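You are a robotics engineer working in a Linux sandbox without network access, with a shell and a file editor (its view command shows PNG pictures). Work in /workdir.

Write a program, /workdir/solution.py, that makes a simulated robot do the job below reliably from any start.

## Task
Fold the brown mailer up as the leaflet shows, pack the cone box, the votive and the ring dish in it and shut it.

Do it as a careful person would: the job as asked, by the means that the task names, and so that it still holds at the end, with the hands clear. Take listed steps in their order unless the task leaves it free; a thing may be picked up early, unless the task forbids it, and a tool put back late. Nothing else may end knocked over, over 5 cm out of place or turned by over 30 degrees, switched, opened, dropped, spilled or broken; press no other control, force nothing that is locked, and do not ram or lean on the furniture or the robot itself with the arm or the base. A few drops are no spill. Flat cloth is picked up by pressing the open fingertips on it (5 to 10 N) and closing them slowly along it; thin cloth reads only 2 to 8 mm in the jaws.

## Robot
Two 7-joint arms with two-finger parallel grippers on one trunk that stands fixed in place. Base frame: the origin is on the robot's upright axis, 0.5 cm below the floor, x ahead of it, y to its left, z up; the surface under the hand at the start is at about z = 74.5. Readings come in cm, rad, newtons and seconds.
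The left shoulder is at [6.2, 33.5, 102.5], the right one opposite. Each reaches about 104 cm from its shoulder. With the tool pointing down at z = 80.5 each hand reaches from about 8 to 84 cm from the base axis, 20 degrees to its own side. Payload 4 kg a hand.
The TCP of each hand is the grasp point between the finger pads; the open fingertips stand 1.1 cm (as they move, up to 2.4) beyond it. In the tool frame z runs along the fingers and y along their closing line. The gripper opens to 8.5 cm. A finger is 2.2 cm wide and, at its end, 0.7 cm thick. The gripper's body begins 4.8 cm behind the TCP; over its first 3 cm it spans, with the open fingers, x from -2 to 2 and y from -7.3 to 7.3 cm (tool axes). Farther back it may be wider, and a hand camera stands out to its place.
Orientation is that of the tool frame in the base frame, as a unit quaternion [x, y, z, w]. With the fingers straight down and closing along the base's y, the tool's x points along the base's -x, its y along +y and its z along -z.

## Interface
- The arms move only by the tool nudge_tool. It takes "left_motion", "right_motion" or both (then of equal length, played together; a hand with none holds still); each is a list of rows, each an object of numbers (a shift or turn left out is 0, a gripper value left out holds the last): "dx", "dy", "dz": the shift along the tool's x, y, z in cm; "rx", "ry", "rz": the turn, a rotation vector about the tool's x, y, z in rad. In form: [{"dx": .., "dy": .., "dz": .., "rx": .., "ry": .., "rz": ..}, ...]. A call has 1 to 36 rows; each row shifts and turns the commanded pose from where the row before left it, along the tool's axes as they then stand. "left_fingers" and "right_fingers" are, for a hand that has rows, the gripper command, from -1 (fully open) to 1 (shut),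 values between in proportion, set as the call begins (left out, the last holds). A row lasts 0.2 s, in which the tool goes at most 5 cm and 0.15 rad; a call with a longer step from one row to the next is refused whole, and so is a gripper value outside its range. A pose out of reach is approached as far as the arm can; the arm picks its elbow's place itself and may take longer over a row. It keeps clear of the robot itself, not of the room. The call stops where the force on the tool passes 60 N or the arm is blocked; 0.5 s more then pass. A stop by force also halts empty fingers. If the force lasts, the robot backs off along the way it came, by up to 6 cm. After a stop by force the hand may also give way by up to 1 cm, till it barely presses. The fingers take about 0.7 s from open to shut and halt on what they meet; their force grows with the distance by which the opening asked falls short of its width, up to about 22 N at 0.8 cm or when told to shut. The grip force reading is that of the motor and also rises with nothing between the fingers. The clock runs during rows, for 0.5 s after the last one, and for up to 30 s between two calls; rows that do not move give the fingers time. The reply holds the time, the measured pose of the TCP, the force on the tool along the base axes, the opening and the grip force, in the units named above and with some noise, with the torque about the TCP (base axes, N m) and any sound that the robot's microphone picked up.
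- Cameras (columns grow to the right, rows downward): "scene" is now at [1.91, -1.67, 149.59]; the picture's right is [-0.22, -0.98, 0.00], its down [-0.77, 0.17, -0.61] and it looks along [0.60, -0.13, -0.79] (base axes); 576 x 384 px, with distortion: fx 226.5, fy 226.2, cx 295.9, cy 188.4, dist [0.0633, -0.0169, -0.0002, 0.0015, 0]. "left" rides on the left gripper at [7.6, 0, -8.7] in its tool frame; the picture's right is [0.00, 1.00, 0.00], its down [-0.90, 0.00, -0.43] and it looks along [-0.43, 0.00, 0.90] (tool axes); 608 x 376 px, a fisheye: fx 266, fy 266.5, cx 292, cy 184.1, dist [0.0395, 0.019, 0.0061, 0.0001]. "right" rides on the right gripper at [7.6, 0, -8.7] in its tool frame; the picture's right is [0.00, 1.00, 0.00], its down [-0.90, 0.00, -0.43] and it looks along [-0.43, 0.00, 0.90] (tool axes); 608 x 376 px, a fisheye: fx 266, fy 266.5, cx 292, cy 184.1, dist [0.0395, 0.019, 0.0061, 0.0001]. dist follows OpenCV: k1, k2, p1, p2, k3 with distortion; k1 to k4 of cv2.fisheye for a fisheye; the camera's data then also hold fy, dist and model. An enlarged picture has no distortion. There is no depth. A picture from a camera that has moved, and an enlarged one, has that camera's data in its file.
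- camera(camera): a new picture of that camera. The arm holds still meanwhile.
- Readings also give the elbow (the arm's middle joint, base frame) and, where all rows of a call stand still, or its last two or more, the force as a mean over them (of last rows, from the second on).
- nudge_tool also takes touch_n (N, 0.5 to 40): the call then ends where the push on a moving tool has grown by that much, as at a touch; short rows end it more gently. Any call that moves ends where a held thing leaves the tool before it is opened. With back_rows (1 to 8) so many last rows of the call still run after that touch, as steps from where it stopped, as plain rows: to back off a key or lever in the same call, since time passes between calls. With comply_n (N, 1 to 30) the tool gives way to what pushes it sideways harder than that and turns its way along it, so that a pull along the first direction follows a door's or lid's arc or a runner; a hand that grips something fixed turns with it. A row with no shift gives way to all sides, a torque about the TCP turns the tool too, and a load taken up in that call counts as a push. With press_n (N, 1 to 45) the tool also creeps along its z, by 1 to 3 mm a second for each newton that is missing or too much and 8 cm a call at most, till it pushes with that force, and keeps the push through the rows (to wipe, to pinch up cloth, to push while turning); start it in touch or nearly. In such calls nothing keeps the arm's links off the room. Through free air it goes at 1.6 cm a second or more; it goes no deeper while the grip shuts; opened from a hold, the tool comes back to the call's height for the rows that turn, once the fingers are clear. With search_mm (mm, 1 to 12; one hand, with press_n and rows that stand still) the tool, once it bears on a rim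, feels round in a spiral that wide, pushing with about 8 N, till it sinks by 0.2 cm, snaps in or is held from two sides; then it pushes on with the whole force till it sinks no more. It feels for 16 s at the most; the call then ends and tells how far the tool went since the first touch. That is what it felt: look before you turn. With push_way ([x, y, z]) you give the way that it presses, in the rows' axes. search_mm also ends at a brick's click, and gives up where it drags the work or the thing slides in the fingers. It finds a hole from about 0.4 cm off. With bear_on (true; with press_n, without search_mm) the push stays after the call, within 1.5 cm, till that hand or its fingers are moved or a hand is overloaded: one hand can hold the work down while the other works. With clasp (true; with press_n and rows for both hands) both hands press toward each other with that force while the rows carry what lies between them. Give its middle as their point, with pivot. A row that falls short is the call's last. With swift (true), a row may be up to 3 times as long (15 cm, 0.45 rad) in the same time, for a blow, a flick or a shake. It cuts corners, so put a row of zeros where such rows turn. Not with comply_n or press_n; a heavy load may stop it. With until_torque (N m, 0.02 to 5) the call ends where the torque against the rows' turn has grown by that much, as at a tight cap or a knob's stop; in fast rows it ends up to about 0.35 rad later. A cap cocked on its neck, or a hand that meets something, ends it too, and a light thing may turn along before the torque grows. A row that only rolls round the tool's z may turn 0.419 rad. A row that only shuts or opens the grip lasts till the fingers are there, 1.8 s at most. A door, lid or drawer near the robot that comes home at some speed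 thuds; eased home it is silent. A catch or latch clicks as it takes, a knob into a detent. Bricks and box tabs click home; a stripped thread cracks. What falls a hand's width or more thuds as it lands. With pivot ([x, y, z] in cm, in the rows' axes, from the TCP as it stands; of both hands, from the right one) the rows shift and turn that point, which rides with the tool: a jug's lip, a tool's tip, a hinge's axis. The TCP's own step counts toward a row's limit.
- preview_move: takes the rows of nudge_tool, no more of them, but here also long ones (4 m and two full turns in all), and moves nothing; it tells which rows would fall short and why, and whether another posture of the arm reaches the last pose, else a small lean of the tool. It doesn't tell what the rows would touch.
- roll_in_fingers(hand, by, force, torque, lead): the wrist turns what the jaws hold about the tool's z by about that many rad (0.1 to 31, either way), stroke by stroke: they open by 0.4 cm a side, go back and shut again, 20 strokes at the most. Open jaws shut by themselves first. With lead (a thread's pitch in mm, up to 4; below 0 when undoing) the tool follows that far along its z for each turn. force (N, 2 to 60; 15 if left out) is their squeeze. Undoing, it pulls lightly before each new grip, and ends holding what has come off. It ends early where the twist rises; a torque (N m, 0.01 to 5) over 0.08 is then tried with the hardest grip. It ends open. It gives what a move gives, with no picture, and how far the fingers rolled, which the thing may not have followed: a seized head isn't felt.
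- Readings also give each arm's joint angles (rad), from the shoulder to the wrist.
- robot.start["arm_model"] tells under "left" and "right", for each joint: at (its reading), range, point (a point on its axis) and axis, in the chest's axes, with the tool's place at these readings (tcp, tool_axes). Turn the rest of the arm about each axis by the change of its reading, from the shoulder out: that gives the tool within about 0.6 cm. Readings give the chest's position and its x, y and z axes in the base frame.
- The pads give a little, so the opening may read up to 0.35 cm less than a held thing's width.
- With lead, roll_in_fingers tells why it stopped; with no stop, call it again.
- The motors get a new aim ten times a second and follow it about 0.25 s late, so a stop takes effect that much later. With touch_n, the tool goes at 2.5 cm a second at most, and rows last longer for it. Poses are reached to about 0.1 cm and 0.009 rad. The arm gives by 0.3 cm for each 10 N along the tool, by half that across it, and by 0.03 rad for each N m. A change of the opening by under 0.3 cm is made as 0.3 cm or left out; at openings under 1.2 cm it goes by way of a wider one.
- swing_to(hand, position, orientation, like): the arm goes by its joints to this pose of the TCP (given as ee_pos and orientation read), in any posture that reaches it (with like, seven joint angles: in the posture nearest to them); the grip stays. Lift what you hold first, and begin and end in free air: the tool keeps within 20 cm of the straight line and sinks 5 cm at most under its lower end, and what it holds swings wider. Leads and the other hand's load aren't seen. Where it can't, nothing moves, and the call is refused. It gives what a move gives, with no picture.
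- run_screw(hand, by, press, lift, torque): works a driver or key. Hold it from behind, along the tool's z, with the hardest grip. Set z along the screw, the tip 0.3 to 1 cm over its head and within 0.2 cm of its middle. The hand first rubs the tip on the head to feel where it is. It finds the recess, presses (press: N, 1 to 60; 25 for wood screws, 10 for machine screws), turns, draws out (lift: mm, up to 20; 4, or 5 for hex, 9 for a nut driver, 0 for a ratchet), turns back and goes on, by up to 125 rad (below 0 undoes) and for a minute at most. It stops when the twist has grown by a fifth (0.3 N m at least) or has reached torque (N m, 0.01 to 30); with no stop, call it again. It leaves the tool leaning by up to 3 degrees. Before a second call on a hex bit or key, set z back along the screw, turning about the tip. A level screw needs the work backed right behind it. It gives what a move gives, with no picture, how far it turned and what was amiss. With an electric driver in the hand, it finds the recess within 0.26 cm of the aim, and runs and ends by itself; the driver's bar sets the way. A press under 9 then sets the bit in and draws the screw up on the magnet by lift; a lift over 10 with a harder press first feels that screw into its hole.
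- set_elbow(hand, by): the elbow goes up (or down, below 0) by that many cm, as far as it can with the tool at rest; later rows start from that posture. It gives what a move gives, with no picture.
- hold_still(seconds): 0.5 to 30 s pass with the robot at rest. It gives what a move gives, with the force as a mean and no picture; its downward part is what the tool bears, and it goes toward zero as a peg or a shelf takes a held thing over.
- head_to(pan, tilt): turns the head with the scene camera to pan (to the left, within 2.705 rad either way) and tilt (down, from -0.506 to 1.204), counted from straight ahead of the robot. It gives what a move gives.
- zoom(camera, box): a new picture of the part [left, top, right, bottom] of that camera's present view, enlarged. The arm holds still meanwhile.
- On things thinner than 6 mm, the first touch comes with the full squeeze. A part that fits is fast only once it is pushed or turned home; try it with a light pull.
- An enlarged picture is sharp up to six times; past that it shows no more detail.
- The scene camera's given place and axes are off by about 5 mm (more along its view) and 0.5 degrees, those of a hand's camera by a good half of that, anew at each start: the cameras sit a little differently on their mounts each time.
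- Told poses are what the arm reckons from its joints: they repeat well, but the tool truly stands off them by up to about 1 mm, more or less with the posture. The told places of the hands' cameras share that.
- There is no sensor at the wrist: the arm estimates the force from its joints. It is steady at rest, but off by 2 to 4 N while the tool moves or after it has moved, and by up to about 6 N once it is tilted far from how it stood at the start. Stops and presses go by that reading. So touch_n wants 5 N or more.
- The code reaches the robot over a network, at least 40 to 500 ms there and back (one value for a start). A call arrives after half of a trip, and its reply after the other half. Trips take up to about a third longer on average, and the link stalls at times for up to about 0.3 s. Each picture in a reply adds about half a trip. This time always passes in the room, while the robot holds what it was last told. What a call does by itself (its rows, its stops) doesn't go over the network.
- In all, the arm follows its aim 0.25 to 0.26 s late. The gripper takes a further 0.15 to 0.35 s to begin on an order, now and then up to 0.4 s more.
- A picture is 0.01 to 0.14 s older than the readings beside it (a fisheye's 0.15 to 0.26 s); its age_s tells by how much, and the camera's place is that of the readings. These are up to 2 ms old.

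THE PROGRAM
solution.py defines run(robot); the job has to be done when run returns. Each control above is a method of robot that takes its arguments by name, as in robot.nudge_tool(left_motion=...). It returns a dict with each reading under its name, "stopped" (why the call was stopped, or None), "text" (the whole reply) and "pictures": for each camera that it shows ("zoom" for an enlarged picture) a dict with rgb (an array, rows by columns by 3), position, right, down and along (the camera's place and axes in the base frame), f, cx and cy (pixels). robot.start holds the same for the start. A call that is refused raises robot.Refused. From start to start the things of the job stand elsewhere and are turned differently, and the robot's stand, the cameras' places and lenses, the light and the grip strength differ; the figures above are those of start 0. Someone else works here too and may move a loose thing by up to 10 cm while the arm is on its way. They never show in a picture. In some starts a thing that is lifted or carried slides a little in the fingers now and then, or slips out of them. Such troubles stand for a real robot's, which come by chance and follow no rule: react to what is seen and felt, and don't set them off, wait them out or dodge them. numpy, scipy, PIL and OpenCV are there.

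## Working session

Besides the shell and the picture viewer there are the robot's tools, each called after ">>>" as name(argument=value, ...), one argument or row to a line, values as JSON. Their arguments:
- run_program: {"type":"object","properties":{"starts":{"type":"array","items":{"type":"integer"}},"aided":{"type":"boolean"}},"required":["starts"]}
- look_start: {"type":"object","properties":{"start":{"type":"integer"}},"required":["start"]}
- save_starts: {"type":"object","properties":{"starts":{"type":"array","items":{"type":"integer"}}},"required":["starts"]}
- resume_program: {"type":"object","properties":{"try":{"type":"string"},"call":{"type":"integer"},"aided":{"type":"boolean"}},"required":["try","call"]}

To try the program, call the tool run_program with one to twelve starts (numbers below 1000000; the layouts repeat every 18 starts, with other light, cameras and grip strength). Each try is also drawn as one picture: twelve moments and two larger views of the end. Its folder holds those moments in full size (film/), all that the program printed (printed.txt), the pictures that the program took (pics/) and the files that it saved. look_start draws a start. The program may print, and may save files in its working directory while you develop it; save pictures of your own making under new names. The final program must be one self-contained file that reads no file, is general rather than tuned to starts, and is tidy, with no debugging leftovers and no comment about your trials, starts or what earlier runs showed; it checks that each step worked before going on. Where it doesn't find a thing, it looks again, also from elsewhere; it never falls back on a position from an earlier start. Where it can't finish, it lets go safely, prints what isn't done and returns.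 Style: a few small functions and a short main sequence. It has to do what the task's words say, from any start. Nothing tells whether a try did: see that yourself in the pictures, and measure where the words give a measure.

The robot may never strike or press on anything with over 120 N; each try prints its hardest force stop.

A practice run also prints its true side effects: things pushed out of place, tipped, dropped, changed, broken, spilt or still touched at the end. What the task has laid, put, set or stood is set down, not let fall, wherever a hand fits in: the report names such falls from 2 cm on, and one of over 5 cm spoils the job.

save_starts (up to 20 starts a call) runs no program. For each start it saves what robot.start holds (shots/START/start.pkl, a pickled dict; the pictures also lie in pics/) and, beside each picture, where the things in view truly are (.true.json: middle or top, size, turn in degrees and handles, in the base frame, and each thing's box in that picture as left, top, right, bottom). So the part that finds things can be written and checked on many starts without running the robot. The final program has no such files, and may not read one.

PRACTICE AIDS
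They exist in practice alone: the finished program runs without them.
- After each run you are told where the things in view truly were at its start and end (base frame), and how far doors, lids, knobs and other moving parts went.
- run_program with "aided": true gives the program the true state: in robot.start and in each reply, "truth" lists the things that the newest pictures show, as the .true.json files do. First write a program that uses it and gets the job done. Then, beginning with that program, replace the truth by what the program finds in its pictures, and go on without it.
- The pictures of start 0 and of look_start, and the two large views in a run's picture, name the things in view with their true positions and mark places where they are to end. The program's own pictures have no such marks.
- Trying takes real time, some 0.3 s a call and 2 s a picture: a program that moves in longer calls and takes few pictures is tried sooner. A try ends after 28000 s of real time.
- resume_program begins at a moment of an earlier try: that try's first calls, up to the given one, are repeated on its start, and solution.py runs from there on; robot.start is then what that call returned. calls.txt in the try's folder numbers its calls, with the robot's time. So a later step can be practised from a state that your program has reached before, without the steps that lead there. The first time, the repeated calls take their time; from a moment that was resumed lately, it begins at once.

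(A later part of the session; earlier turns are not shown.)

```bash
cd /workdir; cat dev/fold.py
```

```text
# ---------------------------------------------------------------- folding

CREASE_TIME = 5.0
LEANS = 0, -8, 8, -16, -24, -32
HINGE_Z, WALL_U, WALL_V, EAR_V, HEIGHT, EAR = 0.15, 6.15, 9.58, 9.25, 6.11, 5.55
LID_HINGE, FLAP_HINGE = vec(6.2, 0, 6.26), vec(6.45, 0, 18.15)


def outward(hand, **lean):
    """Fingers closing along u, the camera on the hand's own side."""
    return tool(180 + 90 * SIDE[hand], **lean)


def park(rig, hand, ahead=0):
    """Takes a hand aside, from where its camera sees the mailer and that side of the table."""
    side = SIDE[hand]
    places = [[tips_at((ahead + u, v * side, rig.travel + 2), tool(180 - 90 * side, u, (v - 10) * side))]
              for v in (22, 17) for u in (0, -8, 8, -16)]
    rig.reach(hand, 0, *rig.roomy(hand, places, 3))


def hold_down(rig, hand):
    """Pins the flat blank to the table with the shut fingers."""
    v, lean = (1.5, 25) if hand == "left" else (2.6, -38)
    pins = [[tips_at((3.5, v, 1.8), turn(Z, a * SIDE[hand]) @ outward(hand, v=lean))] for a in (0, -15, 15, 30)]
    rig.reach(hand, 0, *rig.roomy(hand, pins))
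    if not rig.touch(hand, -2 * Z):
        raise Trouble("the blank was not felt")
    rig.bear(hand, 42)


def hold_wall(rig, hand, u, v, axes, top=(0, 0, 0), spot=None):
    """Holds the mailer by an upright panel, whose top may stand off its foot, and presses it on the table."""
    way = [tips_at(point, axes, 0.3) for point in (vec(u, v, 5) + top, (u, v, 2.8), (u, v, 1.3))]
    drawn = carried(rig.to_frame(spot), way[2]) if spot else way[2]
    rig.reach(hand, 3.5, *rig.roomy(hand, [[*way, drawn], [*way, (way[2][0], drawn[1])]]))
    rig.move(hand, way[1])
    rig.grip(hand, 1.3)
    rig.move(hand, way[2])
    rig.touch(hand, -1.5 * Z)
    rig.pinch(hand)
    rig.bear(hand, 30)


def let_go(rig, hand, gap=0.0, away=None):
    if rig.holder and rig.holder[0] == hand:
        rig.ride(None)
    rig.move(hand, rig.pose(hand))
    rig.grip(hand, gap)
    if away:
        rig.move(hand, away, step=0.7)
    rig.rise(hand)


def on_flap(hinge, out, degrees, radius):
    """A point on the back of a flap that is raised by this angle."""
    a = np.radians(degrees)
    return hinge + radius * (np.cos(a) * out + np.sin(a) * Z) + HINGE_Z * (np.sin(a) * out - np.cos(a) * Z)


def pry(rig, hand, hinge, out, length, newtons, then):
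    """Lifts a flat flap by its edge with the side of the shut fingers, so that it stays partly up."""
    def finger(degrees, off, up=0.0):
        return tips_at(on_flap(hinge, out, degrees, length) + off * out + up * Z, then[0][1], 0, -out)

    rig.reach(hand, 0, finger(0, -2.2, 1), finger(0, 0.8), finger(52, -1), *then[::4])
    rig.move(hand, finger(0, 0.8, 0.7), step=0.6)
    idle = rig.force(hand)
    rig.touch(hand, -1.3 * Z)
    table, bite = np.clip(rig.tip(hand)[2], -0.2, 0.2), 0.15
    rig.move(hand, finger(0, 0.7, table + 0.06), finger(0, -bite, table + 0.06), step=0.15)
    length = (rig.tip(hand, -out) - hinge) @ out
    rig.move(hand, finger(0, 0.15, table + 0.06), finger(0, 0.1, table - 0.12), finger(0, -bite, table - 0.08), step=0.1)
    for _ in range(8):
        missing = newtons - (rig.force(hand) - idle) @ out
        log('  edge %.2f z %.2f bite %.2f missing %.1f' % ((rig.tip(hand, -out) - hinge) @ out - length, rig.tip(hand)[2] - table, bite, missing))
        if missing < 1.5:
            break
        bite = min(bite + 0.5, bite + missing / 20, newtons / 8)
        rig.move(hand, finger(0, -bite, table - 0.05), step=0.1)
    more = max(0.35, 0.55 * bite)
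    rig.move(hand, *[finger(a, -bite - more * min(1, a / 10), table) for a in 52 * np.linspace(0.1, 1, 20) ** 2])
    rig.wait(1.5)
    rig.move(hand, finger(42, 1.3), finger(20, 1.2))


def behind(hinge, out, length, axes, degrees):
    """The shut fingers pushing on the back of a flap that is raised by this angle."""
    if degrees < 90:
        point = on_flap(hinge, out, degrees, length - 0.25) - np.interp(degrees, [50, 90], [1.5, 1.0]) * Z
    else:
        point = on_flap(hinge, out, degrees, length - 1.2)
    return tips_at(point, axes, 0, -out)


def crease(rig, hand, way, out):
    """Follows a flap round, holds it there till the crease has set, and lets it back."""
    rig.move(hand, shifted(way[0], 1.4 * out), *way)
    rig.wait(CREASE_TIME)
    back = way[:len(way) // 3:-2]
    rig.move(hand, *back, shifted(back[-1], 1.5 * out))
    rig.rise(hand)


def fold_front_wall(rig, hand):
    side = SIDE[hand]
    way = [behind(vec(-WALL_U, 6.5 * side, HINGE_Z), -X, HEIGHT, tool(180, v=10 * side), a) for a in range(20, 143, 4)]
    pry(rig, hand, vec(-WALL_U, 2 * side, HINGE_Z), -X, HEIGHT, 18, way)
    crease(rig, hand, way, -X)


def fold_front_ear(rig, hand):
    """Sweeps an ear of the standing front wall round into the box, creases it and sets the wall up again."""
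    side = SIDE[hand]

    def finger(degrees):
        a = np.radians(degrees)
        axes = tool(90 + 90 * side, -15 * np.cos(a), 15 * side * max(0, np.sin(a)))
        return tips_at((-6.5 + 4.7 * np.sin(a), side * (EAR_V + 4.7 * np.cos(a)), 2), axes)

    way = [finger(a) for a in range(-60, 136, 5)]
    rig.reach(hand, 0, *way[::3])
    rig.move(hand, *way)
    rig.wait(CREASE_TIME)
    rig.move(hand, *way[:20:-2])
    rig.reach(hand, 0, tips_at((-9.5, 6 * side, 5), tool(180), 0, X))
    rig.shift(hand, 3.2 * X)
    rig.shift(hand, -2.5 * X, step=0.15)
    rig.rise(hand)


def fold_back_ear(rig, hand):
    out = SIDE[hand] * Y
    hinge = vec(8.8, 0, HINGE_Z) + EAR_V * out
    way = rig.roomy(hand, [[behind(hinge, out, EAR, outward(hand, u=lean), a) for a in range(20, 157, 4)] for lean in LEANS])
    pry(rig, hand, hinge, out, EAR, 6, way)
    crease(rig, hand, way, out)


def crease_side(rig, hand):
    """Pries a side's inner wall off the table and creases the outer wall, which then stands half up."""
    out = SIDE[hand] * Y
    arc = (7.5, 11, 14.5, 17.6, 19.3, 20.8, 22), (10.1, 9.7, 8.3, 6, 3, 0.9, 0.6)
    way = [tips_at(v * out + (-1, 0, np.interp(v, *arc)), tool(270), 0, -out) for v in np.linspace(22, 7.5, 30)]
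    pry(rig, hand, vec(-1, 0, HINGE_Z) + (WALL_V + 6.3) * out, out, 6.27, 10, way)
    crease(rig, hand, way, out)


def raise_back_wall(rig, hand):
    """Takes the back wall by the corner of its ear and stands it up."""
    def grasp(degrees, lean):
        point = vec(WALL_U, SIDE[hand] * EAR_V, HINGE_Z) + turn(Y, -degrees) @ vec(3.8, 0, 5.0)
        axes = tool(0, u=lean + 15 - degrees / 4.5)
        return tips_at(point + 0.6 * axes[:, 2], axes)

    way = rig.roomy(hand, [[grasp(a, lean) for a in range(0, 89, 2)] for lean in LEANS])
    rig.reach(hand, 3, *way[::11])
    rig.pinch(hand)
    rig.move(hand, *way)
    rig.travel = 27
    for _ in range(14):
        rest = vec(1.1, SIDE[hand] * EAR_V, 2.2) - rig.tip(hand)
        if rest[2] < -0.7 and rig.force(hand)[2] < 38:
            rig.shift(hand, 0.4 * rest / np.linalg.norm(rest), step=0.2)
    rig.move(hand, rig.pose(hand))
    if rig.tip(hand)[2] > 4 or not rig.holds(hand):
        raise Trouble("the back wall did not come up")


def roll_side(rig, hand):
    """Stands a side up, sharpens its inner crease by a squeeze, and rolls the inner wall over the ears."""
    def finger(v, z, gap, lean=15):
        return tips_at((np.interp(lean, [15, 36], [-1.5, 2.5]), SIDE[hand] * v, z), tool(180, u=-lean), gap, SIDE[hand] * Y)

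    def sweep(gap, first, *last):
        return [finger(v, z, gap) for v, z in (first, (17, 8.3), (11, 8.0), (8, 7.8), (6.2, 7.4), (5.7, 6.5), *last)]

    bend, sharpen, roll = sweep(0, (21, 5.5), (5.7, 5), (5.7, 13)), sweep(6.4, (17, 13), (4, 4), (4, 2.4)), sweep(5.8, (17, 13), (5.7, 5.5))
    closing = (5.4, 5.2, 4.8, 15), (5.4, 3.6, 4.1, 15), (6.4, 2.6, 3.2, 20), (7.4, 2.2, 2.2, 36), (8.2, 1.8, 1.4, 36)
    home, away = finger(8.55, 1.5, 1.4, 36), finger(7.7, 8, 3)
    rig.reach(hand, 0, *bend, *sharpen, *roll, finger(*closing[1]), home, away)
    rig.move(hand, *bend, step=0.7)
    rig.grip(hand, 6.4)
    rig.move(hand, *sharpen, step=0.7)
    slack = rig.gap(hand)
    rig.squeeze(hand, 6.1, 5, lambda: rig.gap(hand) < slack - 0.15)
    rig.grip(hand, 8.2)
    rig.shift(hand, 10.5 * Z)
    rig.grip(hand, 5.8)
    rig.move(hand, *roll, step=0.7)
    for v, z, gap, lean in closing:
        rig.move(hand, finger(v, z, gap, lean), step=0.7)
        rig.grip(hand, gap)
        if rig.gap(hand) > gap + 1.2 or rig.force(hand)[2] > 14:
            break
    else:
        rig.move(hand, home, step=0.3)
        press_tabs(rig, hand)
    let_go(rig, hand, rig.gap(hand) + 2, away)


def press_tabs(rig, hand):
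    """Presses the double wall down with the palm while the fingers by turns squeeze it and ease off, till both tabs click."""
    for gap in [0.65, 1.35] * 5 + [0.65]:
        rig.grip(hand, gap)
        if rig.gap(hand) < 1.5:
            rig.press(hand, 43)
            rig.press(hand, 0 if rig.clicks > 1 else 49)
        rig.wait(2)
        if rig.clicks > 1:
            break


def fold_flap(rig, hand):
    """Turns the tuck flap over by its side edge, then presses it on, leaving it the spring that will hold the lid shut."""
    def grasp(degrees, v=5.9):
        R = turn(Y, -degrees)
        return tips_at(FLAP_HINGE + R @ vec(0, v, 3.8), R @ tool(270, v=80))

    rig.reach(hand, 4, tips_at((6, 14, 27), outward(hand, v=30)), grasp(0, 12), grasp(0), grasp(60), grasp(120), grasp(70, 12))
    rig.move(hand, grasp(0, 12), grasp(0))
    rig.pinch(hand)
    rig.move(hand, *[grasp(a) for a in range(5, 121, 5)])
    rig.wait(2)
    rig.pinch(hand)
    rig.move(hand, *[grasp(a) for a in range(110, 69, -10)])
    rig.grip(hand, 3)
    rig.move(hand, grasp(70, 12), tips_at((4, 12, 27), outward(hand, v=25)))
    way = [tips_at(FLAP_HINGE + (-ahead, 3, up), outward(hand, v=25)) for ahead, up in ((4.6, 3), (4.6, -2), (3.5, -3.3))]
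    rig.reach(hand, 0, *way)
    rig.move(hand, *way, step=0.7)
    rig.wait(CREASE_TIME)
    rig.move(hand, *way[::-1], step=0.7)
    rig.travel = 21.5


def fold_wing(rig, hand):
    """Sweeps a wing of the standing lid round until it lies against the lid."""
    side = SIDE[hand]

    def finger(degrees):
        u, v = np.interp(degrees, [60, 110, 175], [9, -5, -30]), np.interp(degrees, [60, 140], [14, 26])
        point = vec(6.3, 8.5 * side, 8.6) + turn(Z, side * degrees) @ vec(1.25, 2.6 * side, 0)
        return tips_at(point, tool(180 + side * min(degrees, 115), u, side * v))

    way = [finger(a) for a in range(-30, 176, 5)]
    rig.reach(hand, 0, tips_at((10, 11 * side, 19), tool(180 - 30 * side, -5, 14 * side)), *way[::5], way[19])
    rig.move(hand, *way)
    rig.wait(CREASE_TIME)
    rig.move(hand, *way[:18:-2])
    park(rig, hand)


def tip_lid(rig, hand):
    """Tips the lid forward by its ridge, so that it stays leaning."""
    way = [tips_at(LID_HINGE + turn(Y, -a) @ vec(0.1, 0, 11.2), outward(hand, v=8 * SIDE[hand]), 1.6) for a in range(0, 61, 2)]
    rig.reach(hand, 1.6, shifted(way[0], 2 * Z), way[-1])
    rig.move(hand, *way, step=0.5)
    rig.wait(CREASE_TIME)
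    rig.grip(hand, 8.5)


def shut_lid(rig, hand):
    """Presses the leaning lid home with one finger while the other steers the flap in; ends looking across the lid."""
    def straddle(degrees, gap):
        return tips_at(LID_HINGE + turn(Y, -degrees) @ vec(HINGE_Z, 0, 5.5), outward(hand, v=8 * SIDE[hand]), gap, -X)

    away = shifted(straddle(81, 8.5), 6 * Z), tips_at((-3.5, 13 * SIDE[hand], 13), outward(hand, v=25 * SIDE[hand]), 8.5)
    rig.reach(hand, 8.5, shifted(straddle(32, 8.5), 2 * Z), straddle(90, 8.5), *away)
    for degrees, gap in ((32, 7), (50, 6.5), (61, 6.5), (72, 6.5), (75, 7.2), (78, 7.9), (81, 8.5)):
        rig.move(hand, straddle(degrees, gap), step=0.4)
        rig.grip(hand, gap)
    rig.press(hand, 24)
    rig.wait(2 * CREASE_TIME)
    rig.move(hand, straddle(81, 8.5), step=0.15)
    rig.move(hand, *away)
```

```bash
cd /workdir; cat dev/pack.py dev/main.py
```

```text
# ---------------------------------------------------------------- packing

Good = namedtuple("Good", "shape slot rim leans gap")
GOODS = (Good(RING_DISH, (3.0, -4.3), 2.4, (35, 26, 44), 2.2), Good(VOTIVE, (3.3, 4.4), -2.25, (35, 26, 44), 2.4),
         Good(CONE_BOX, (-3.0, 0), 0, (13,), 8.5))
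Plan = namedtuple("Plan", "hand pose grasp gap path")
MAILER_BLOCKS = ((-6.4, -9.8, 0), (6.5, 9.8, 6.5)), ((5.5, -13.6, 8), (7, 13.6, 24))
LANE, CARRY = 22.0, 8.5


def clears_mailer(path):
    balls = np.array([p + Arm.HAND[:, :3] @ R.T for p, R in in_steps(path, 2.0)])
    return all((np.linalg.norm(balls - np.clip(balls, *block), axis=2) > Arm.HAND[:, 3]).all() for block in MAILER_BLOCKS)


def ways_in(good, lane, spots):
    """Grasps, openings and the way on from beside the box: into the thing's slot, or else to a handier spot on the table."""
    (u, v), gap, last = good.slot, good.gap, good.leans[0]
    v += good.rim
    steps = (-2.5, lane, CARRY, 13), (-2.5, v, CARRY, 13), ((2 * u - 2.5) / 3, v, 1.4, last), (u, v, 0.9, last)
    way = [tips_at((u, v, z + 1.1), tool(180, u=-lean), gap) for u, v, z, lean in steps]
    for lean in good.leans:
        yield tips_at((0, good.rim, 1.1), tool(180, u=-lean), gap), gap, way
    for lean, spin, (u, v) in product((10, -15, 30, 50), (0, 90, -90), spots):
        grasp = tips_at((0, 0, 1.1), turn(Z, spin) @ tool(180, u=-lean), 5.5)
        yield grasp, 8.5, [shifted(grasp, point) for point in ((u, lane, CARRY), (u, v, CARRY), (u, v, 0.9))]


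def plans(good, point, yaw, spots, bias):
    """Ways to fetch a thing round the lid: first the plainest, and those with the hand turned about as the bias asks."""
    yaws = sorted((yaw + np.arange(0, 360, good.shape.symmetry) + 180) % 360 - 180, key=lambda a: abs(a - bias))
    hands = sorted(SIDE, key=lambda hand: -point[1] * SIDE[hand])
    for both_sides in zip(*[ways_in(good, SIDE[hand] * LANE, spots) for hand in hands]):
        for (grasp, gap, way), hand, a in product(both_sides, hands, yaws):
            pose = point, turn(Z, a)
            low = carried(pose, grasp)
            path = [low, shifted(low, CARRY * Z), shifted(low, vec(0, way[0][0][1] - low[0][1], CARRY)), *way]
            if abs(a) < 135 and clears_mailer(path[:4 if len(way) > 3 else 6]):
                yield Plan(hand, pose, grasp, gap, path)


def pick(rig, eyes, shape, plan):
    """Looks at a thing closely and takes it: a rim firmly, a whole thing gently. If it lies otherwise than planned, gives its pose."""
    hand, path = plan.hand, plan.path
    rig.reach(hand, plan.gap, *path[3:0:-1], *path)
    rig.move(hand, path[2], path[1])
    pose, count = eyes.fit(eyes.look(hand), shape, rig.to_base(plan.pose))
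    point, R = rig.to_frame(pose)[0], plan.pose[1] if shape is VOTIVE else rig.to_frame(pose)[1]
    log('  close look', point, heading(R[:, 0]), count, 'planned', plan.pose[0], heading(plan.pose[1][:, 0]))
    if count < 10:
        return None
    if np.linalg.norm(point - plan.pose[0]) > 1 or abs(heading(plan.pose[1].T @ R[:, 0])) > 6:
        return rig.to_base((point, R))
    rig.move(hand, shifted(carried((point, R), plan.grasp), 2.4 * Z))
    rig.touch(hand, -2.4 * Z, step=0.3)
    if not rig.squeeze(hand, plan.gap - 1.2, 3, lambda: rig.holds(hand, 7)):
        rig.grip(hand, 0)
    return None


def put(rig, plan):
    """Carries what the hand holds along its way and sets it down; an empty hand stops short."""
    hand, path = plan.hand, plan.path
    for part in (path[1:4], path[4:5], path[5:]):
        rig.move(hand, *part, step=1.5)
        if not rig.holds(hand):
            return
    rig.touch(hand, -1.4 * Z)
    rig.grip(hand, rig.gap(hand) + 1.2)
    rig.shift(hand, -3 * path[-1][1][:, 2], step=1)
    rig.move(hand, path[4])


# ---------------------------------------------------------------- the job

SPOTS = (-3, -17), (-3, 17), (10, -22), (10, 22), (-13, 0)
WORK_SPOT, WORK_PLAY = vec(53, -4, 5), vec(2, 5, 5)
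LID_ROOM = np.array([(0, 4, 10), (0, -4, 10), (7, 7, 8), (7, -7, 8)])
SIDES_ROOM = np.array([*LID_ROOM, (3, 12, 5), (-3, 12, 5), (-1, -21, 5.5), (-1, -24, 4)])


def find(rig, eyes, shape, views):
    """The pose of a thing in the base frame; where the views lack it, the hands go and look from elsewhere."""
    for ahead in (0, 14, -12, None):
        pose, score = search(views, shape, rig.origin)
        log('  search', shape.name, pose[0], '%.2f' % score)
        if score > 0.55:
            return eyes.fit(views, shape, pose)[0]
        if ahead is None:
            raise Trouble(f"the {shape.name} was not found")
        for hand in SIDE:
            park(rig, hand, ahead)
        views = eyes.look()


def survey(rig, eyes):
    """Finds the wall and the blank, feels how high it lies and sets the cameras right by its outline."""
    rig.travel, rig.wall = 20, find_wall(eyes.first, rig.origin[2])
    for hand in SIDE:
        rig.unwind(hand)
    rig.place(find(rig, eyes, BLANK, eyes.first))
    views, heights = [], []
    for hand in SIDE:
        park(rig, hand)
    for hand in SIDE:
        high, low = (tips_at((2, 4 * SIDE[hand], z), outward(hand, v=15 * SIDE[hand])) for z in (16, 4.5))
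        rig.reach(hand, 0, high, low)
        views += eyes.look(hand)
        rig.move(hand, low)
        if not rig.touch(hand, -8 * Z):
            raise Trouble("the table was not felt")
        heights.append(rig.tip(hand)[2] - 0.62)
        park(rig, hand)
    rig.origin[2] += min(heights)
    views += eyes.look()
    rig.place(eyes.fit(views, BLANK, find(rig, eyes, BLANK, views[-3:]), mounts=True)[0])
    rig.travel, rig.wall = 11, find_wall(eyes.first + views, rig.origin[2])
    return eyes.first + views


def work_spot(rig, views, circles):
    """The pose nearest to where both arms work best that keeps off the wall and has these circles (u, v, radius) free."""
    points = grid(0.5, rig.origin[2])

    def cells(places):
        return (places - points[0, 0]).T[:2] / 0.5

    def cost(spot):
        pose = spot * (1, 1, 0), turn(Z, spot[2])
        room = ndimage.map_coordinates(clearance, cells(placed(circles[:, :2], pose)), order=1) - circles[:, 2]
        room = np.r_[room, placed([(0, -24)], pose) @ rig.wall[0] - rig.wall[1] - 9]
        return np.sum(((spot - WORK_SPOT) / WORK_PLAY) ** 2) + 3 * np.sum(np.minimum(0, room) ** 2)

    blank = cells(placed(1.06 * BLANK.outline, (rig.origin, rig.axes)))
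    free = cv2.fillPoly(np.uint8(bare(views, points)), [np.int32(blank[::-1].T.round())], 1)
    clearance = 0.5 * ndimage.distance_transform_edt(ndimage.median_filter(free, 5))
    x, y, yaw = min(np.mgrid[40:66, -30:30, -20:40:5].reshape(3, -1).T, key=cost)
    return vec(x, y, rig.origin[2]), turn(Z, yaw)


def slide(rig, hand, pose):
    """Eases the holding hand's push, takes it to another pose and presses down again."""
    rig.move(hand, shifted(rig.pose(hand), 0.4 * Z), shifted(pose, 0.4 * Z), step=0.7)
    rig.bear(hand, 30)


def draw(rig, hand, spot):
    """Draws the held mailer over the table to a spot; tells whether that was needed."""
    shift, R = rig.to_frame(spot)
    log('  slide by', shift, heading(R[:, 0]))
    needed = np.linalg.norm(shift) > 2 or abs(heading(R[:, 0])) > 6
    if needed:
        slide(rig, hand, carried((shift, R), rig.pose(hand)))
    return needed


def draw_by_ear(rig, eyes, spot):
    """The mailer may swing about the held ear's crease, so it is looked for on that arc and the ear is set straight again."""
    def look():
        park(rig, "right")
        guesses = [rig.to_base((pivot - turn(Z, a) @ pivot, turn(Z, a))) for a in sorted(range(-30, 19, 6), key=abs)]
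        rig.place(eyes.best_fit(eyes.look("right", "scene"), RIGHT_SIDE, guesses))

    pivot, straight = vec(WALL_U, EAR_V, 0), rig.pose("left")
    for _ in range(2):
        if draw(rig, "left", spot):
            look()
    for _ in range(2):
        if abs(rig.pose("left")[0][1] - straight[0][1]) > 0.5:
            rig.ride(None)
            slide(rig, "left", straight)
            look()


def fold(rig, eyes, step, hand, spot, shape=None):
    """Does a fold until no card shows at a spot where the panel was before; with a shape, the mailer is measured anew."""
    points = vec(1, SIDE[hand], 1) * spot + np.outer(np.linspace(-0.6, 0.6, 5), Y)
    for _ in range(4):
        step(rig, hand)
        views = eyes.look(hand, OTHER[hand], "scene") if shape else eyes.look(hand)
        if shape:
            rig.place(eyes.fit(views, shape, (rig.origin, rig.axes))[0])
        card = views[0].shows(rig.origin + points @ rig.axes.T, CARD).mean()
        log('  check %s %.2f' % (step.__name__, card))
        if card < 0.6:
            return
    raise Trouble(f"{step.__name__} did not work on the {hand}")


def pin(rig, eyes, hand):
    """Pins the blank down, and once more if it turns out to lie elsewhere."""
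    for _ in range(3):
        hold_down(rig, hand)
        before, views = rig.origin, eyes.look()
        rig.place(eyes.best_fit(views, BLANK, [(before, rig.axes), search(views, BLANK, before, 12)[0]]))
        log('  pin', rig.origin - before)
        if np.linalg.norm(rig.origin - before) < 1.5:
            return
        let_go(rig, hand)
    raise Trouble("the blank could not be pinned down")


def fold_flat(rig, eyes):
    """The folds that are made on the flat blank."""
    pin(rig, eyes, "right")
    fold(rig, eyes, fold_front_wall, "left", (-11, 3, 0), BLANK)
    fold(rig, eyes, fold_front_ear, "left", (-6.9, 13, 2.5), BLANK)
    fold(rig, eyes, fold_back_ear, "left", (9, 13, 0), BLANK)
    fold(rig, eyes, crease_side, "left", (0, 18, 0), BLANK)
    park(rig, "left")
    let_go(rig, "right")
    park(rig, "right")
    pin(rig, eyes, "left")
    fold(rig, eyes, fold_back_ear, "right", (9, 13, 0), BLANK)
    let_go(rig, "left")


def lock_side(rig, hand):
    rig.clicks = 0
    for _ in range(3):
        roll_side(rig, hand)
        if rig.clicks:
            return
    raise Trouble(f"the {hand} side's tabs did not click home")


def fold_sides(rig, eyes, spot):
    hold_wall(rig, "left", -WALL_U, 3, outward("left", v=15), -X)
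    raise_back_wall(rig, "right")
    let_go(rig, "left", 3.5)
    hold_wall(rig, "left", 2.2, 8.7, turn(Z, 8) @ tool(0, u=-12), spot=spot)
    let_go(rig, "right", 3)
    park(rig, "right")
    draw_by_ear(rig, eyes, spot)
    fold(rig, eyes, fold_front_ear, "right", (-6.9, 13, 2.5))
    fold(rig, eyes, crease_side, "right", (0, 21, 0))
    lock_side(rig, "right")
    hold_wall(rig, "right", -2.2, -EAR_V, tool(180, u=-14))
    let_go(rig, "left", 3)
    lock_side(rig, "left")
    let_go(rig, "right", 3)


def measure(rig, eyes, *hands):
    """Parks these hands and takes the box's pose anew."""
    for hand in hands:
        park(rig, hand)
    views = eyes.look()
    pose, count = eyes.fit(views, BOX, (rig.origin, rig.axes))
    log('  box', rig.to_frame(pose)[0], heading(rig.to_frame(pose)[1][:, 0]), count)
    if count > 40:
        rig.place(pose)
    return views


def fold_lid(rig, eyes, spot):
    for hand in SIDE:
        holder = OTHER[hand]
        hold_wall(rig, holder, -WALL_U, 5.3 * SIDE[holder], outward(holder, v=14 * SIDE[holder]), spot=spot)
        if hand == "left":
            draw(rig, holder, spot)
            fold_flap(rig, hand)
        fold(rig, eyes, fold_wing, hand, (6.3, 12.3, 13))
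        let_go(rig, holder, 3)
        measure(rig, eyes, *SIDE)


def choose_plan(rig, views, good, pose, bias):
    """The first way of fetching a thing that the arm has room for."""
    spots = [spot for spot in SPOTS if bare(views, placed(regular(12, 4) + spot, (rig.origin, rig.axes))).all()]
    for plan in plans(good, pose[0], heading(pose[1][:, 0]), spots, bias):
        if rig.route(plan.hand, plan.path[3:0:-1] + plan.path)[1] > 0.3:
            return plan
    raise Trouble(f"the {good.shape.name} is out of reach")


def pack(rig, eyes):
    """Puts the goods into the box, looking anew after each go."""
    views, seen = measure(rig, eyes, *SIDE), None
    for good in GOODS:
        for bias in (0, 0, 50, -50, 0, 90, -90, 0, 0, 0):
            log('  inside', good.shape.name, '%.2f' % search(views, good.shape, rig.origin, 8)[1])
            if search(views, good.shape, rig.origin, 8)[1] > 0.23:
                break
            plan = choose_plan(rig, views, good, rig.to_frame(seen or find(rig, eyes, good.shape, views)), bias)
            seen = pick(rig, eyes, good.shape, plan)
            put(rig, plan)
            views = measure(rig, eyes, plan.hand)
        else:
            raise Trouble(f"the {good.shape.name} is not in the box")


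def withdraw(rig, hand):
    """Sets down what the hand may hold, opens it and lifts it clear."""
    with suppress(Trouble, rig.robot.Refused):
        if rig.holds(hand) and rig.gap(hand) > 0.4:
            rig.touch(hand, -rig.tip(hand)[2] * Z, step=0.4)
        let_go(rig, hand, rig.gap(hand) + 1.5)


def run(robot):
    rig, eyes = Rig(robot), Eyes(robot)
    undone = ["folding the mailer", "packing the goods", "shutting the lid"]
    try:
        views = survey(rig, eyes)
        sides_spot, lid_spot = (work_spot(rig, views, circles) for circles in (SIDES_ROOM, LID_ROOM))
        fold_flat(rig, eyes)
        fold_sides(rig, eyes, sides_spot)
        undone.pop(0)
        pack(rig, eyes)
        undone.pop(0)
        fold_lid(rig, eyes, lid_spot)
        tip_lid(rig, "left")
        fold(rig, eyes, shut_lid, "left", (-4.5, -8.5, 7.4), BOX)
        print("The mailer is folded, packed and shut.")
    except (Trouble, robot.Refused) as trouble:
        print(f"Not done: {', '.join(undone)} ({trouble}).")
        for hand in SIDE:
            withdraw(rig, hand)
```

```bash
cd /workdir; cat dev/l dev/s dev/b; cat dev/spy.py | head -70; dev/l 85 80 | grep -n "check fold_wing" 
```

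```text
#!/bin/bash
# l [run[_start]]
if [ -z "$1" ]; then n=$(ls /workdir/runs | cut -d_ -f1 | sort -n | tail -1); else n=$(printf %03d $((10#$1))); fi
for d in /workdir/runs/${n}_start${2:-*}; do echo $d; cat $d/log.txt; done
#!/bin/bash
# short summary of a run
/workdir/dev/l "$@" | grep -E 'runs/|  check|slide by|heard|Trouble:|Error|REFUSED|close look|END' | sed 's/.*runs\//\n/; s/fold_//; s/check //; s/  */ /g; s/\[ /[/g; s/ 0\. *\]/]/; s/! heard://; s/-1\.00/ok/; s/close look.*/pick/; s/\(slide by [^]]*\]\).*/\1/; s/click, click/CC/' | grep -v -E ' ok$' | tr '\n' ';' | sed 's/;;/\n/g'; echo
#!/bin/bash
# b trial [first call number]
cd /workdir; { cat dev/core.py dev/see.py dev/fold.py dev/pack.py dev/main.py dev/spy.py dev/$1.py 2>/dev/null; echo; echo "N0=${2:-0}"; } > solution.py; python3 -m py_compile solution.py
ARM_MODEL={'left': {'at': [0.35064, 0.42167, -0.35605, 1.3467, 0.14504, 1.39871, 2.43945], 'range': [[-3.05433, 3.05433], [-2.19911, 2.19911], [-3.05433, 3.05433], [0.03491, 2.53073], [-3.05433, 3.05433], [-2.04204, 2.04204], [-3.05433, 3.05433]], 'point': [[6.0, 33.0, -12.84], [6.18, 33.5, 0.0], [14.49, 31.15, 19.2], [22.18, 27.7, 38.48], [37.45, 13.93, 35.0], [45.41, 7.17, 33.19], [45.39, 7.15, 16.44]], 'axis': [[0.0, 0.0, -1.0], [0.3435, 0.9391, 0.0], [0.3844, -0.1406, 0.9124], [0.6207, 0.771, -0.1427], [0.7517, -0.6369, -0.1712], [0.6464, 0.763, -0.0003], [-0.0003, -0.0002, -1.0]], 'slides': [False, False, False, False, False, False, False], 'tcp': [45.39, 7.15, 2.24], 'tool_axes': [[-1.0, 0.0007, 0.0003], [0.0007, 1.0, -0.0002], [-0.0003, -0.0002, -1.0]]}, 'right': {'at': [0.63862, 0.41801, 1.27444, 1.50325, -0.39811, 1.51599, -2.50961], 'range': [[-3.05433, 3.05433], [-2.19911, 2.19911], [-3.05433, 3.05433], [0.03491, 2.53073], [-3.05433, 3.05433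], [-2.04204, 2.04204], [-3.05433, 3.05433]], 'point': [[6.0, -33.0, -12.84], [6.32, -33.43, 0.0], [13.56, -28.85, 19.23], [20.75, -23.28, 38.2], [37.86, -35.12, 36.77], [46.39, -41.37, 36.17], [46.37, -41.35, 19.43]], 'axis': [[0.0, 0.0, 1.0], [-0.5961, 0.8029, 0.0], [-0.326, -0.242, -0.9139], [0.5277, 0.7555, -0.3883], [-0.8046, 0.5911, 0.0567], [0.592, 0.8059, -0.0013], [0.0023, 0.0, 1.0]], 'slides': [False, False, False, False, False, False, False], 'tcp': [46.33, -41.35, 5.22], 'tool_axes': [[-1.0, 0.0016, 0.0023], [0.0016, 1.0, 0.0], [-0.0023, 0.0, -1.0]]}}
import sys, time, traceback, json
np.set_printoptions(precision=2, suppress=True, linewidth=200)
LOG = open('log.txt', 'w'); JL = open('joints.txt', 'w')
def log(*a): print(*a, file=LOG, flush=True)
def f1(v, n=1): return ','.join(f'{x:.{n}f}'.replace('-0.0','0.0') if n==1 else f'{x:.{n}f}' for x in v)
class Spy:
    def __init__(s, robot, n=0):
        s._r = robot; s.start = dict(robot.start); s.start.setdefault('arm_model', ARM_MODEL); s.Refused = robot.Refused; s.n = n; s.rig = None
        s.T = {t['name']: t for t in s.start.get('truth') or []}; s.shown = {}; s.at = {}; s.scene = s.start['pictures'].get('scene')
        if 'left_ee_pos' not in s.start: s.start.update(s.hold_still(seconds=0.5))
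    def __getattr__(s, name):
        def call(**k):
            fr = [f for f in traceback.extract_stack() if f.name not in ('call','move','go','squeeze','touch','shift','grip','bear','wait','swing','rise','reach','<lambda>')][-1]
            try: r = getattr(s._r, name)(**k)
            except s.Refused as e:
                log('REFUSED', name, fr.name, str(e)[:300]); raise
            s.n += 1
            now = {t['name']: t for t in r.get('truth') or []}; s.T.update(now)
            if 'left_ee_pos' in r and s.rig:
                g = s.rig; old = g.state; g.state = r
                hs = [h for h in SIDE if h + '_motion' in k or k.get('hand') == h] or list(SIDE)
                A = {''.join(w[0] for w in n[13:].split()): round(t['now'], 1 if n.endswith('lid') and t['now'] > 85 else None) for n, t in sorted(now.items()) if 'now' in t}
                m = now.get('brown mailer')
                if m: A['M'] = f1(np.round(g.axes.T @ (np.array(m['centre']) - g.origin) * 4) / 4) + f"y{round(m['yaw'] + 90 - np.degrees(np.arctan2(g.axes[1,0], g.axes[0,0])))}t{m['tilt']}"
                for nm in ('votive', 'ring dish', 'cone box'):
                    if nm in now and np.linalg.norm(np.array(now[nm]['centre']) - s.at.setdefault(nm, np.array(now[nm]['centre']))) > 0.5: s.at[nm] = np.array(now[nm]['centre']); A[nm[:4]] = f1(g.axes.T @ (s.at[nm] - g.origin)) + f"t{now[nm].get('tilt')}"
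                ch = {a: b for a, b in A.items() if s.shown.get(a, 0) != b}; s.shown.update(A)
                tag = {'nudge_tool': 'T' if 'touch_n' in k else 'P' if 'press_n' in k else 'G' if any(h + '_fingers' in k for h in SIDE) else '', 'swing_to': 'S', 'hold_still': 'W'}.get(name, name)
                log(f"{s.n} {fr.name} {tag}", *[f"{h[0]}[{f1(g.tip(h))}]w{g.gap(h):.2f}/{r[h+'_grasp_force']:.0f} F[{f1(g.force(h),0)}]" for h in hs], *[f'{a}={b}' for a, b in ch.items()])
                print(s.n, fr.name, tag, *[f"{h[0]} {f1(r[h+'_joint angles'],2)} e {f1(r[h+'_elbow'],0)}" for h in SIDE], file=JL, flush=True)
                g.state = old
                extra = [l for l in r['text'].split('\n') if not l.startswith(('time_s', 'left_', 'right_', 'chest', 'head', 'left joints', 'right joints', 'truth', 'stops so far', 'hardest press')) and 'changed by as much' not in l and 'mean' not in l]
                if extra: log('   !', ' | '.join(extra)[:220])
            return r
        return call
def true_frame(g):
    T = g.robot.T; m = T['brown mailer']; c = np.array(m['centre'], float); a = m['yaw'] + 90
    g.origin = vec(c[0], c[1], T['votive']['foot_top_z'][0] if not g.origin[2] else g.origin[2]); g.axes = turn(Z, a)
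def begin(robot, n=0):
    spy = Spy(robot, n); g = Rig(spy); spy.rig = g
    if spy.T: true_frame(g)
    return g
def shot(g, at=(0, 0, 3), half=20):
    s = g.robot
    if s.scene is None: s.scene = s.camera(camera='scene')['pictures']['scene']
    c = s.scene; d = g.origin + g.axes @ np.array(at, float) - c['position']; zc = d @ c['along']
    x, y, w = c['cx'] + c['f'] * (d @ c['right']) / zc, c['cy'] + c['f'] * (d @ c['down']) / zc, c['f'] * half / zc
    s.zoom(camera='scene', box=[int(x - w), int(y - w / 1.5), int(x + w), int(y + w / 1.5)])
_run, _init = run, Rig.__init__
def _i(s, robot):
    _init(s, robot); robot.rig = s
    if robot.T and N0 == 0: s.true = vec(*robot.T['brown mailer']['centre']), turn(Z, robot.T['brown mailer']['yaw'] + 90)
Rig.__init__ = _i
def _t(s, text): Exception.__init__(s, text); log('Trouble:', text, '/'.join(f.name for f in traceback.extract_stack()[-6:-1]))
Trouble.__init__ = _t
def run(robot):
    g = begin(robot, N0)
    try: trial(g)
    except Exception: log('Error', traceback.format_exc()[-700:])
512:  check fold_wing -1.00
545:  check fold_wing -1.00
```

```bash
cd /workdir; dev/l 85 80 | sed -n '470,625p' | cut -c1-170
```

```text
429 hold_wall S r[-6.2,-5.3,27.1]w3.48/0 F[1,0,2]
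430 hold_wall  r[-6.2,-5.2,5.1]w3.48/0 F[1,0,3]
431 hold_wall  r[-6.3,-5.1,2.9]w3.48/0 F[1,1,2]
432 hold_wall G r[-6.3,-5.1,2.8]w1.28/0 F[1,1,2]
433 hold_wall  r[-6.2,-5.1,1.3]w1.28/0 F[1,1,2]
434 hold_wall T r[-6.2,-5.1,0.6]w1.28/0 F[1,1,3]
435 pinch G r[-6.2,-5.1,0.6]w0.28/19 F[2,1,3] fw=90
436 hold_wall P r[-6.2,-5.1,0.6]w0.28/19 F[-3,-2,31]
  slide by [ 3.01 -0.41  0.  ] 7.934431409420454
437 slide  r[-2.4,-6.3,1.1]w0.28/19 F[-0,1,1] fw=89 M=3.0,-0.2,0.5y8t1 voti=5.0,4.1,1.7t1 ring=6.0,-4.3,1.5t1 cone=-0.1,-0.8,1.8t1
438 slide P r[-6.2,-5.1,0.6]w0.28/19 F[-6,-2,29] fw=90 M=0.0,0.0,0.2y0t0
439 fold_flap G l[0.1,22.6,29.1]w4.00/0 F[-1,-1,-2]
   room 8.9 1 [ 0.15  0.52 -0.21  1.37 -0.43  1.08 -1.81]
440 fold_flap S l[6.0,14.1,27.1]w4.00/0 F[-0,-1,-1] M=0.0,0.2,0.2y0t0
441 fold_flap  l[6.0,14.0,27.1]w4.00/0 F[1,-1,-1]
442 fold_flap  l[6.4,6.0,22.0]w4.00/0 F[-2,2,-1]
443 pinch G l[6.5,5.8,22.0]w0.32/19 F[-2,3,-1] l=-1 tf=1
444 fold_flap  l[3.2,5.9,16.4]w0.28/19 F[-3,-0,1] l=0 tf=121
445 fold_flap W l[3.1,5.9,16.4]w0.28/19 F[-3,-1,1] r[-6.2,-5.1,0.6]w0.28/19 F[-4,-1,28]
446 pinch G l[3.1,5.9,16.4]w0.28/19 F[-4,-1,1]
447 fold_flap  l[2.9,5.9,19.5]w0.32/19 F[-3,-2,0] tf=71
448 fold_flap G l[2.9,6.1,19.5]w3.00/0 F[-3,2,-3] tf=69
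449 fold_flap  l[4.1,12.2,27.0]w3.00/0 F[2,1,-1]
450 fold_flap G l[4.2,12.2,26.9]w0.00/20 F[1,1,-1]
   room 6.9 1 [ 0.09  0.75 -0.97  1.2  -2.78 -1.1   0.57]
451 fold_flap S l[1.9,3.1,26.9]w0.00/20 F[-0,1,-3]
452 fold_flap  l[1.8,2.9,21.2]w0.00/19 F[0,-0,-1] M=0.0,0.0,0.2y0t0
453 fold_flap  l[2.9,2.8,15.0]w0.00/20 F[0,0,0] l=-1 tf=143
454 fold_flap W l[2.9,2.8,15.0]w0.00/20 F[-0,-0,0] r[-6.2,-5.1,0.6]w0.28/19 F[-4,-0,27]
455 fold_flap  l[1.9,2.9,21.3]w0.00/19 F[-0,1,-3] tf=85
   room 6.6 2 [-0.03  1.18 -1.68  1.13 -1.88 -1.57  2.41]
456 fold_wing S l[5.8,6.9,21.4]w0.00/19 F[-0,-0,-2]
457 fold_wing S l[10.0,11.0,21.5]w0.00/20 F[0,-1,-2]
458 fold_wing  l[10.0,11.0,19.0]w0.00/20 F[1,-0,-2]
459 fold_wing  l[3.5,7.6,8.6]w0.00/19 F[-1,0,-1] fw=89 llw=125 M=0.2,0.0,0.2y-1t0 cone=-2.9,0.0,1.4t0
460 fold_wing  l[4.5,6.2,8.5]w0.00/20 F[-3,0,-2] llw=155 l=-3 M=0.0,0.0,0.2y-1t0 voti=2.7,4.1,1.5t0
461 fold_wing W l[4.6,6.2,8.6]w0.00/20 F[-3,1,-3] r[-6.2,-5.1,0.5]w0.32/19 F[-1,-1,27]
462 fold_wing  l[4.4,10.7,8.6]w0.00/19 F[-2,0,-2] llw=91 l=-1
463 park  l[4.4,10.7,21.4]w0.00/19 F[1,-1,-0]
   room 6.9 1 [-0.24  0.59 -1.    1.51 -2.78 -1.16 -2.42]
464 park S l[0.0,22.0,23.5]w0.00/20 F[-2,-0,-3]
465 park  l[0.0,22.0,23.5]w0.00/19 F[-1,-0,-2]
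  check fold_wing -1.00
467 let_go  r[-6.2,-5.1,0.5]w0.32/19 F[-0,0,5]
468 let_go G r[-6.3,-5.2,0.6]w3.00/0 F[1,0,1] M=0.0,0.0,0.2y0t0
469 let_go  r[-6.3,-5.2,21.4]w3.00/0 F[1,1,1]
   room 6.4 1 [-0.24  0.59 -1.    1.51 -2.78 -1.16 -2.42]
470 park S l[0.0,22.0,23.5]w0.00/20 F[-0,0,-2]
471 park  l[0.0,22.0,23.5]w0.00/19 F[-1,1,-2]
472 park G r[-6.3,-5.2,21.3]w0.00/19 F[1,1,1]
   room 7.1 1 [ 0.05  0.42  0.08  1.48 -0.16  1.26  1.73]
473 park S r[0.0,-16.9,23.5]w0.00/20 F[1,2,2]
474 park  r[0.0,-17.1,23.5]w0.00/19 F[1,1,2]
  box [-0.05 -0.09  0.  ] -0.12112571488147733 152
478 hold_wall G l[0.0,22.1,23.6]w3.48/0 F[-1,1,-2] M=0.0,0.2,0.2y0t0
   room 6.6 1 [ 0.19  0.68 -0.92  1.41 -2.69 -1.09  0.38]
479 hold_wall S l[-6.1,5.3,21.6]w3.48/0 F[2,1,-2]
480 hold_wall  l[-6.1,5.3,5.1]w3.48/0 F[1,-0,-1]
481 hold_wall  l[-6.1,5.3,2.8]w3.48/0 F[1,-0,-2]
482 hold_wall G l[-6.1,5.3,2.7]w1.28/0 F[1,-0,-2]
483 hold_wall  l[-6.1,5.3,1.2]w1.28/0 F[0,-1,-2]
484 hold_wall T l[-6.0,5.3,0.6]w1.28/0 F[1,-1,-1]
485 pinch G l[-6.0,5.3,0.6]w0.28/19 F[2,-1,-2] fw=90 M=0.2,0.0,0.2y-1t0
486 hold_wall P l[-6.0,5.3,0.6]w0.32/19 F[-5,9,29]
   room 6.7 1 [ 0.03  0.61 -0.02  1.27 -0.25  1.2   0.64]
487 fold_wing S r[10.0,-11.0,21.5]w0.00/19 F[2,-0,1]
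488 fold_wing  r[10.0,-11.0,19.0]w0.00/20 F[2,-0,2] M=0.0,0.2,0.2y-1t0
489 fold_wing  r[3.6,-7.6,8.6]w0.00/19 F[2,-3,0] rlw=127 M=0.2,0.0,0.2y0t0 ring=2.7,-4.3,1.3t0
490 fold_wing  r[4.6,-6.0,8.6]w0.00/20 F[-0,-2,2] l=-3 rlw=157 M=0.2,0.2,0.2y0t0
491 fold_wing W l[-6.0,5.3,0.6]w0.32/19 F[-2,5,28] r[4.6,-6.0,8.6]w0.00/20 F[-0,-1,2] M=0.2,0.0,0.2y0t0
492 fold_wing  r[4.4,-10.8,8.6]w0.00/19 F[0,1,1] l=-1 rlw=92
493 park  r[4.4,-10.8,21.5]w0.00/20 F[1,-0,2] tf=84
   room 7.3 1 [ 0.05  0.43  0.08  1.47 -0.16  1.26  1.74]
494 park S r[0.0,-17.0,23.5]w0.00/19 F[1,0,1] M=0.2,0.2,0.2y0t0
495 park  r[0.0,-17.0,23.5]w0.00/20 F[0,-0,1] M=0.0,0.2,0.2y0t0
  check fold_wing -1.00
497 let_go  l[-6.1,5.4,0.5]w0.32/19 F[-1,5,12] fw=89
498 let_go G l[-6.1,5.4,0.6]w3.00/0 F[2,-1,-3]
499 let_go  l[-6.1,5.4,20.9]w3.00/0 F[2,1,-3]
500 park  l[-6.2,5.4,20.8]w3.00/0 F[1,1,-2]
501 park G l[-6.2,5.4,20.8]w0.00/20 F[1,1,-2]
   room 6.9 1 [-0.23  0.6  -0.99  1.5  -2.78 -1.16 -2.42]
502 park S l[0.1,22.0,23.5]w0.00/19 F[2,-0,-2]
503 park  l[0.0,22.0,23.6]w0.00/20 F[1,-0,-2]
   room 6.7 1 [ 0.05  0.43  0.08  1.47 -0.16  1.26  1.74]
504 park S r[-0.1,-17.0,23.5]w0.00/20 F[2,1,2]
505 park  r[0.0,-17.0,23.5]w0.00/19 F[2,0,2]
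  box [0.07 0.18 0.  ] -0.2046530603453143 144
509 tip_lid G l[-0.2,21.8,23.5]w1.60/0 F[1,-0,-2] M=0.0,0.0,0.2y0t0
   room 4.0 2 [ 0.48  1.   -0.72  0.6  -2.63 -1.54  0.62]
510 tip_lid S l[3.1,10.8,22.5]w1.60/0 F[2,-1,-2]
511 tip_lid S l[6.3,0.0,21.4]w1.60/0 F[0,1,-2]
512 tip_lid  l[6.3,0.1,19.5]w1.60/0 F[1,0,-0]
513 tip_lid  l[-3.5,0.1,12.1]w1.68/2 F[-1,0,0] bw=91 l=57 tf=91 M=0.2,0.0,0.2y-1t0
514 tip_lid W l[-3.5,0.1,12.0]w1.68/1 F[-1,0,0] r[0.0,-17.2,23.5]w0.00/19 F[2,0,2]
515 tip_lid G l[-3.4,0.3,13.2]w8.52/0 F[2,-0,-2] l=38 tf=84
516 shut_lid  l[-3.4,0.4,22.8]w8.52/0 F[-0,1,-4] l=33
   room 3.3 1 [ 0.47  0.86 -0.72  0.93 -2.68 -1.38  0.47]
517 shut_lid S l[-0.9,0.0,22.7]w8.52/0 F[-0,2,-1]
518 shut_lid  l[-0.8,0.0,13.1]w8.52/1 F[-1,0,-1] l=35 tf=90
519 shut_lid  l[-0.1,0.1,11.6]w8.52/0 F[1,-1,-1] l=37 tf=105
520 shut_lid G l[0.0,0.0,11.1]w7.04/0 F[0,-0,-1] tf=112 M=0.5,0.0,0.2y0t0 voti=3.1,4.0,1.5t0 ring=3.0,-4.4,1.3t0 cone=-2.6,-0.1,1.4t0
521 shut_lid  l[-1.1,0.0,10.3]w7.12/2 F[1,-1,0] l=46 tf=105
522 shut_lid G l[-1.1,0.0,10.0]w6.60/1 F[0,-1,0] l=48 tf=110
523 shut_lid  l[-1.7,0.0,9.3]w6.60/2 F[1,1,2] l=58 tf=105 M=0.2,0.0,0.2y0t0
524 shut_lid G l[-1.7,0.0,9.3]w6.60/2 F[1,1,2] fw=90 tf=104
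525 shut_lid  l[-1.9,0.0,8.8]w6.68/4 F[1,2,8] fw=89 l=62 tf=102
526 shut_lid G l[-1.9,0.0,8.8]w6.68/4 F[1,2,8]
527 shut_lid  l[-2.0,0.0,8.8]w6.60/2 F[0,1,0]
   ! stopped in row 2 (left hand): the held thing left the tool; the commanded pose is now the measured one
528 shut_lid  l[-1.9,0.0,8.8]w6.84/8 F[6,3,14]
529 shut_lid G l[-2.0,0.0,9.1]w7.24/0 F[1,-1,-0] l=58 tf=100 M=0.0,0.0,0.2y0t0 ring=2.5,-4.4,1.3t0
530 shut_lid  l[-2.8,0.0,7.4]w7.32/2 F[2,-1,2] fw=90 l=78 tf=81 voti=2.5,4.0,1.5t0 cone=-3.2,0.0,1.4t0
531 shut_lid G l[-3.1,0.0,7.5]w7.92/1 F[-1,-1,1] l=77 M=-0.2,0.0,0.2y0t0
532 shut_lid  l[-3.2,0.0,7.2]w8.00/2 F[1,2,4] l=81 tf=76
533 shut_lid G l[-3.2,0.0,7.6]w8.56/0 F[-1,-1,0] l=76
534 press  l[-3.2,0.0,7.1]w8.56/1 F[1,0,3] l=81 tf=75
535 press  l[-3.1,0.0,7.0]w8.60/1 F[3,-1,4] l=82 tf=73
536 press  l[-3.1,0.0,6.8]w8.64/1 F[3,-0,5] l=84 tf=68
537 press  l[-2.9,0.0,6.7]w8.68/2 F[3,-0,7] fw=91 tf=67
538 press  l[-2.9,0.0,6.6]w8.64/1 F[3,0,10] l=85 tf=65
539 press  l[-2.8,0.0,6.5]w8.64/1 F[3,1,12] l=85.4 tf=63
540 press  l[-2.7,0.0,6.4]w8.60/0 F[3,4,17] l=85.7 tf=60
541 press  l[-2.6,0.0,6.3]w8.60/0 F[4,4,19] l=85.9 tf=58
542 press  l[-2.6,0.0,6.3]w8.60/0 F[3,5,22] l=86.0 tf=57
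543 press  l[-2.6,0.0,6.3]w8.60/0 F[2,7,27]
544 shut_lid W l[-2.6,-0.1,6.3]w8.60/0 F[1,8,28] r[0.0,-17.2,23.6]w0.00/20 F[1,0,2] l=86.3 tf=54
545 shut_lid  l[-3.4,-0.1,7.1]w8.52/0 F[2,2,-1] l=82 tf=68
546 shut_lid  l[-3.5,13.0,12.9]w8.52/0 F[0,-1,-2] l=54 tf=69
  check shut_lid 1.00
550 shut_lid  l[-3.2,12.9,22.5]w8.52/0 F[0,-0,-2] M=0.0,0.0,0.2y1t0
   room 3.3 2 [ 0.46  0.86 -0.72  0.94 -2.68 -1.37  0.47]
551 shut_lid S l[-2.0,6.5,22.6]w8.52/0 F[1,2,-1]
552 shut_lid S l[-0.8,0.0,22.8]w8.52/0 F[-1,1,-3]
553 shut_lid  l[-0.8,-0.1,13.0]w8.52/0 F[-1,1,-2]
554 shut_lid  l[-0.1,0.0,11.4]w8.52/0 F[-0,0,-0] l=59 tf=80 M=0.8,0.0,0.2y0t0 cone=-2.3,0.0,1.4t0
555 shut_lid G l[-0.1,0.0,11.0]w7.04/1 F[-0,-1,0] l=61 tf=81 M=1.8,0.0,0.2y0t0 cone=-1.5,-0.1,1.4t0
556 shut_lid  l[-1.2,0.0,10.0]w7.04/0 F[0,-0,-2] l=58
557 shut_lid G l[-1.1,-0.1,9.8]w6.32/1 F[1,-1,-2] l=60 tf=87
558 shut_lid  l[-1.8,0.0,9.1]w6.64/0 F[1,-0,-0] l=67 tf=84
559 shut_lid G l[-1.8,0.0,9.1]w6.64/0 F[1,-0,-0]
560 shut_lid  l[-2.3,0.0,8.0]w6.68/1 F[1,3,-1] l=76
561 shut_lid G l[-2.3,0.0,8.1]w6.64/0 F[1,2,-2] l=75
562 shut_lid  l[-2.7,0.0,7.6]w6.68/0 F[1,1,-1] l=80 tf=82 M=1.5,0.0,0.2y0t0
563 shut_lid G l[-2.7,0.0,7.8]w7.28/1 F[0,1,-1] l=77
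564 shut_lid  l[-3.1,-0.1,7.4]w7.32/0 F[1,1,0] l=81 tf=78 M=1.2,0.0,0.2y0t0
565 shut_lid G l[-3.1,-0.1,7.5]w7.92/0 F[-0,1,-0] l=80 tf=77
566 shut_lid  l[-3.3,0.0,7.2]w8.00/2 F[2,-0,2] l=83 tf=74 M=1.0,0.0,0.2y0t0 cone=-2.1,-0.1,1.4t0
567 shut_lid G l[-3.5,0.0,7.2]w8.52/0 F[0,1,0] tf=73
568 press  l[-3.4,-0.1,7.1]w8.56/2 F[2,-0,3]
569 press  l[-3.3,0.0,7.0]w8.60/2 F[2,-1,4] tf=72
570 press  l[-3.2,-0.1,6.9]w8.64/1 F[2,0,6] l=84 tf=67
571 press  l[-3.1,-0.1,6.7]w8.68/3 F[2,1,8] l=85 tf=65
572 press  l[-3.0,-0.1,6.6]w8.64/2 F[2,1,10] l=85.4 tf=63
573 press  l[-2.9,-0.1,6.5]w8.64/1 F[3,2,13] l=85.7 tf=60
574 press  l[-2.8,-0.1,6.4]w8.60/1 F[3,2,15] l=86.0 tf=58
```

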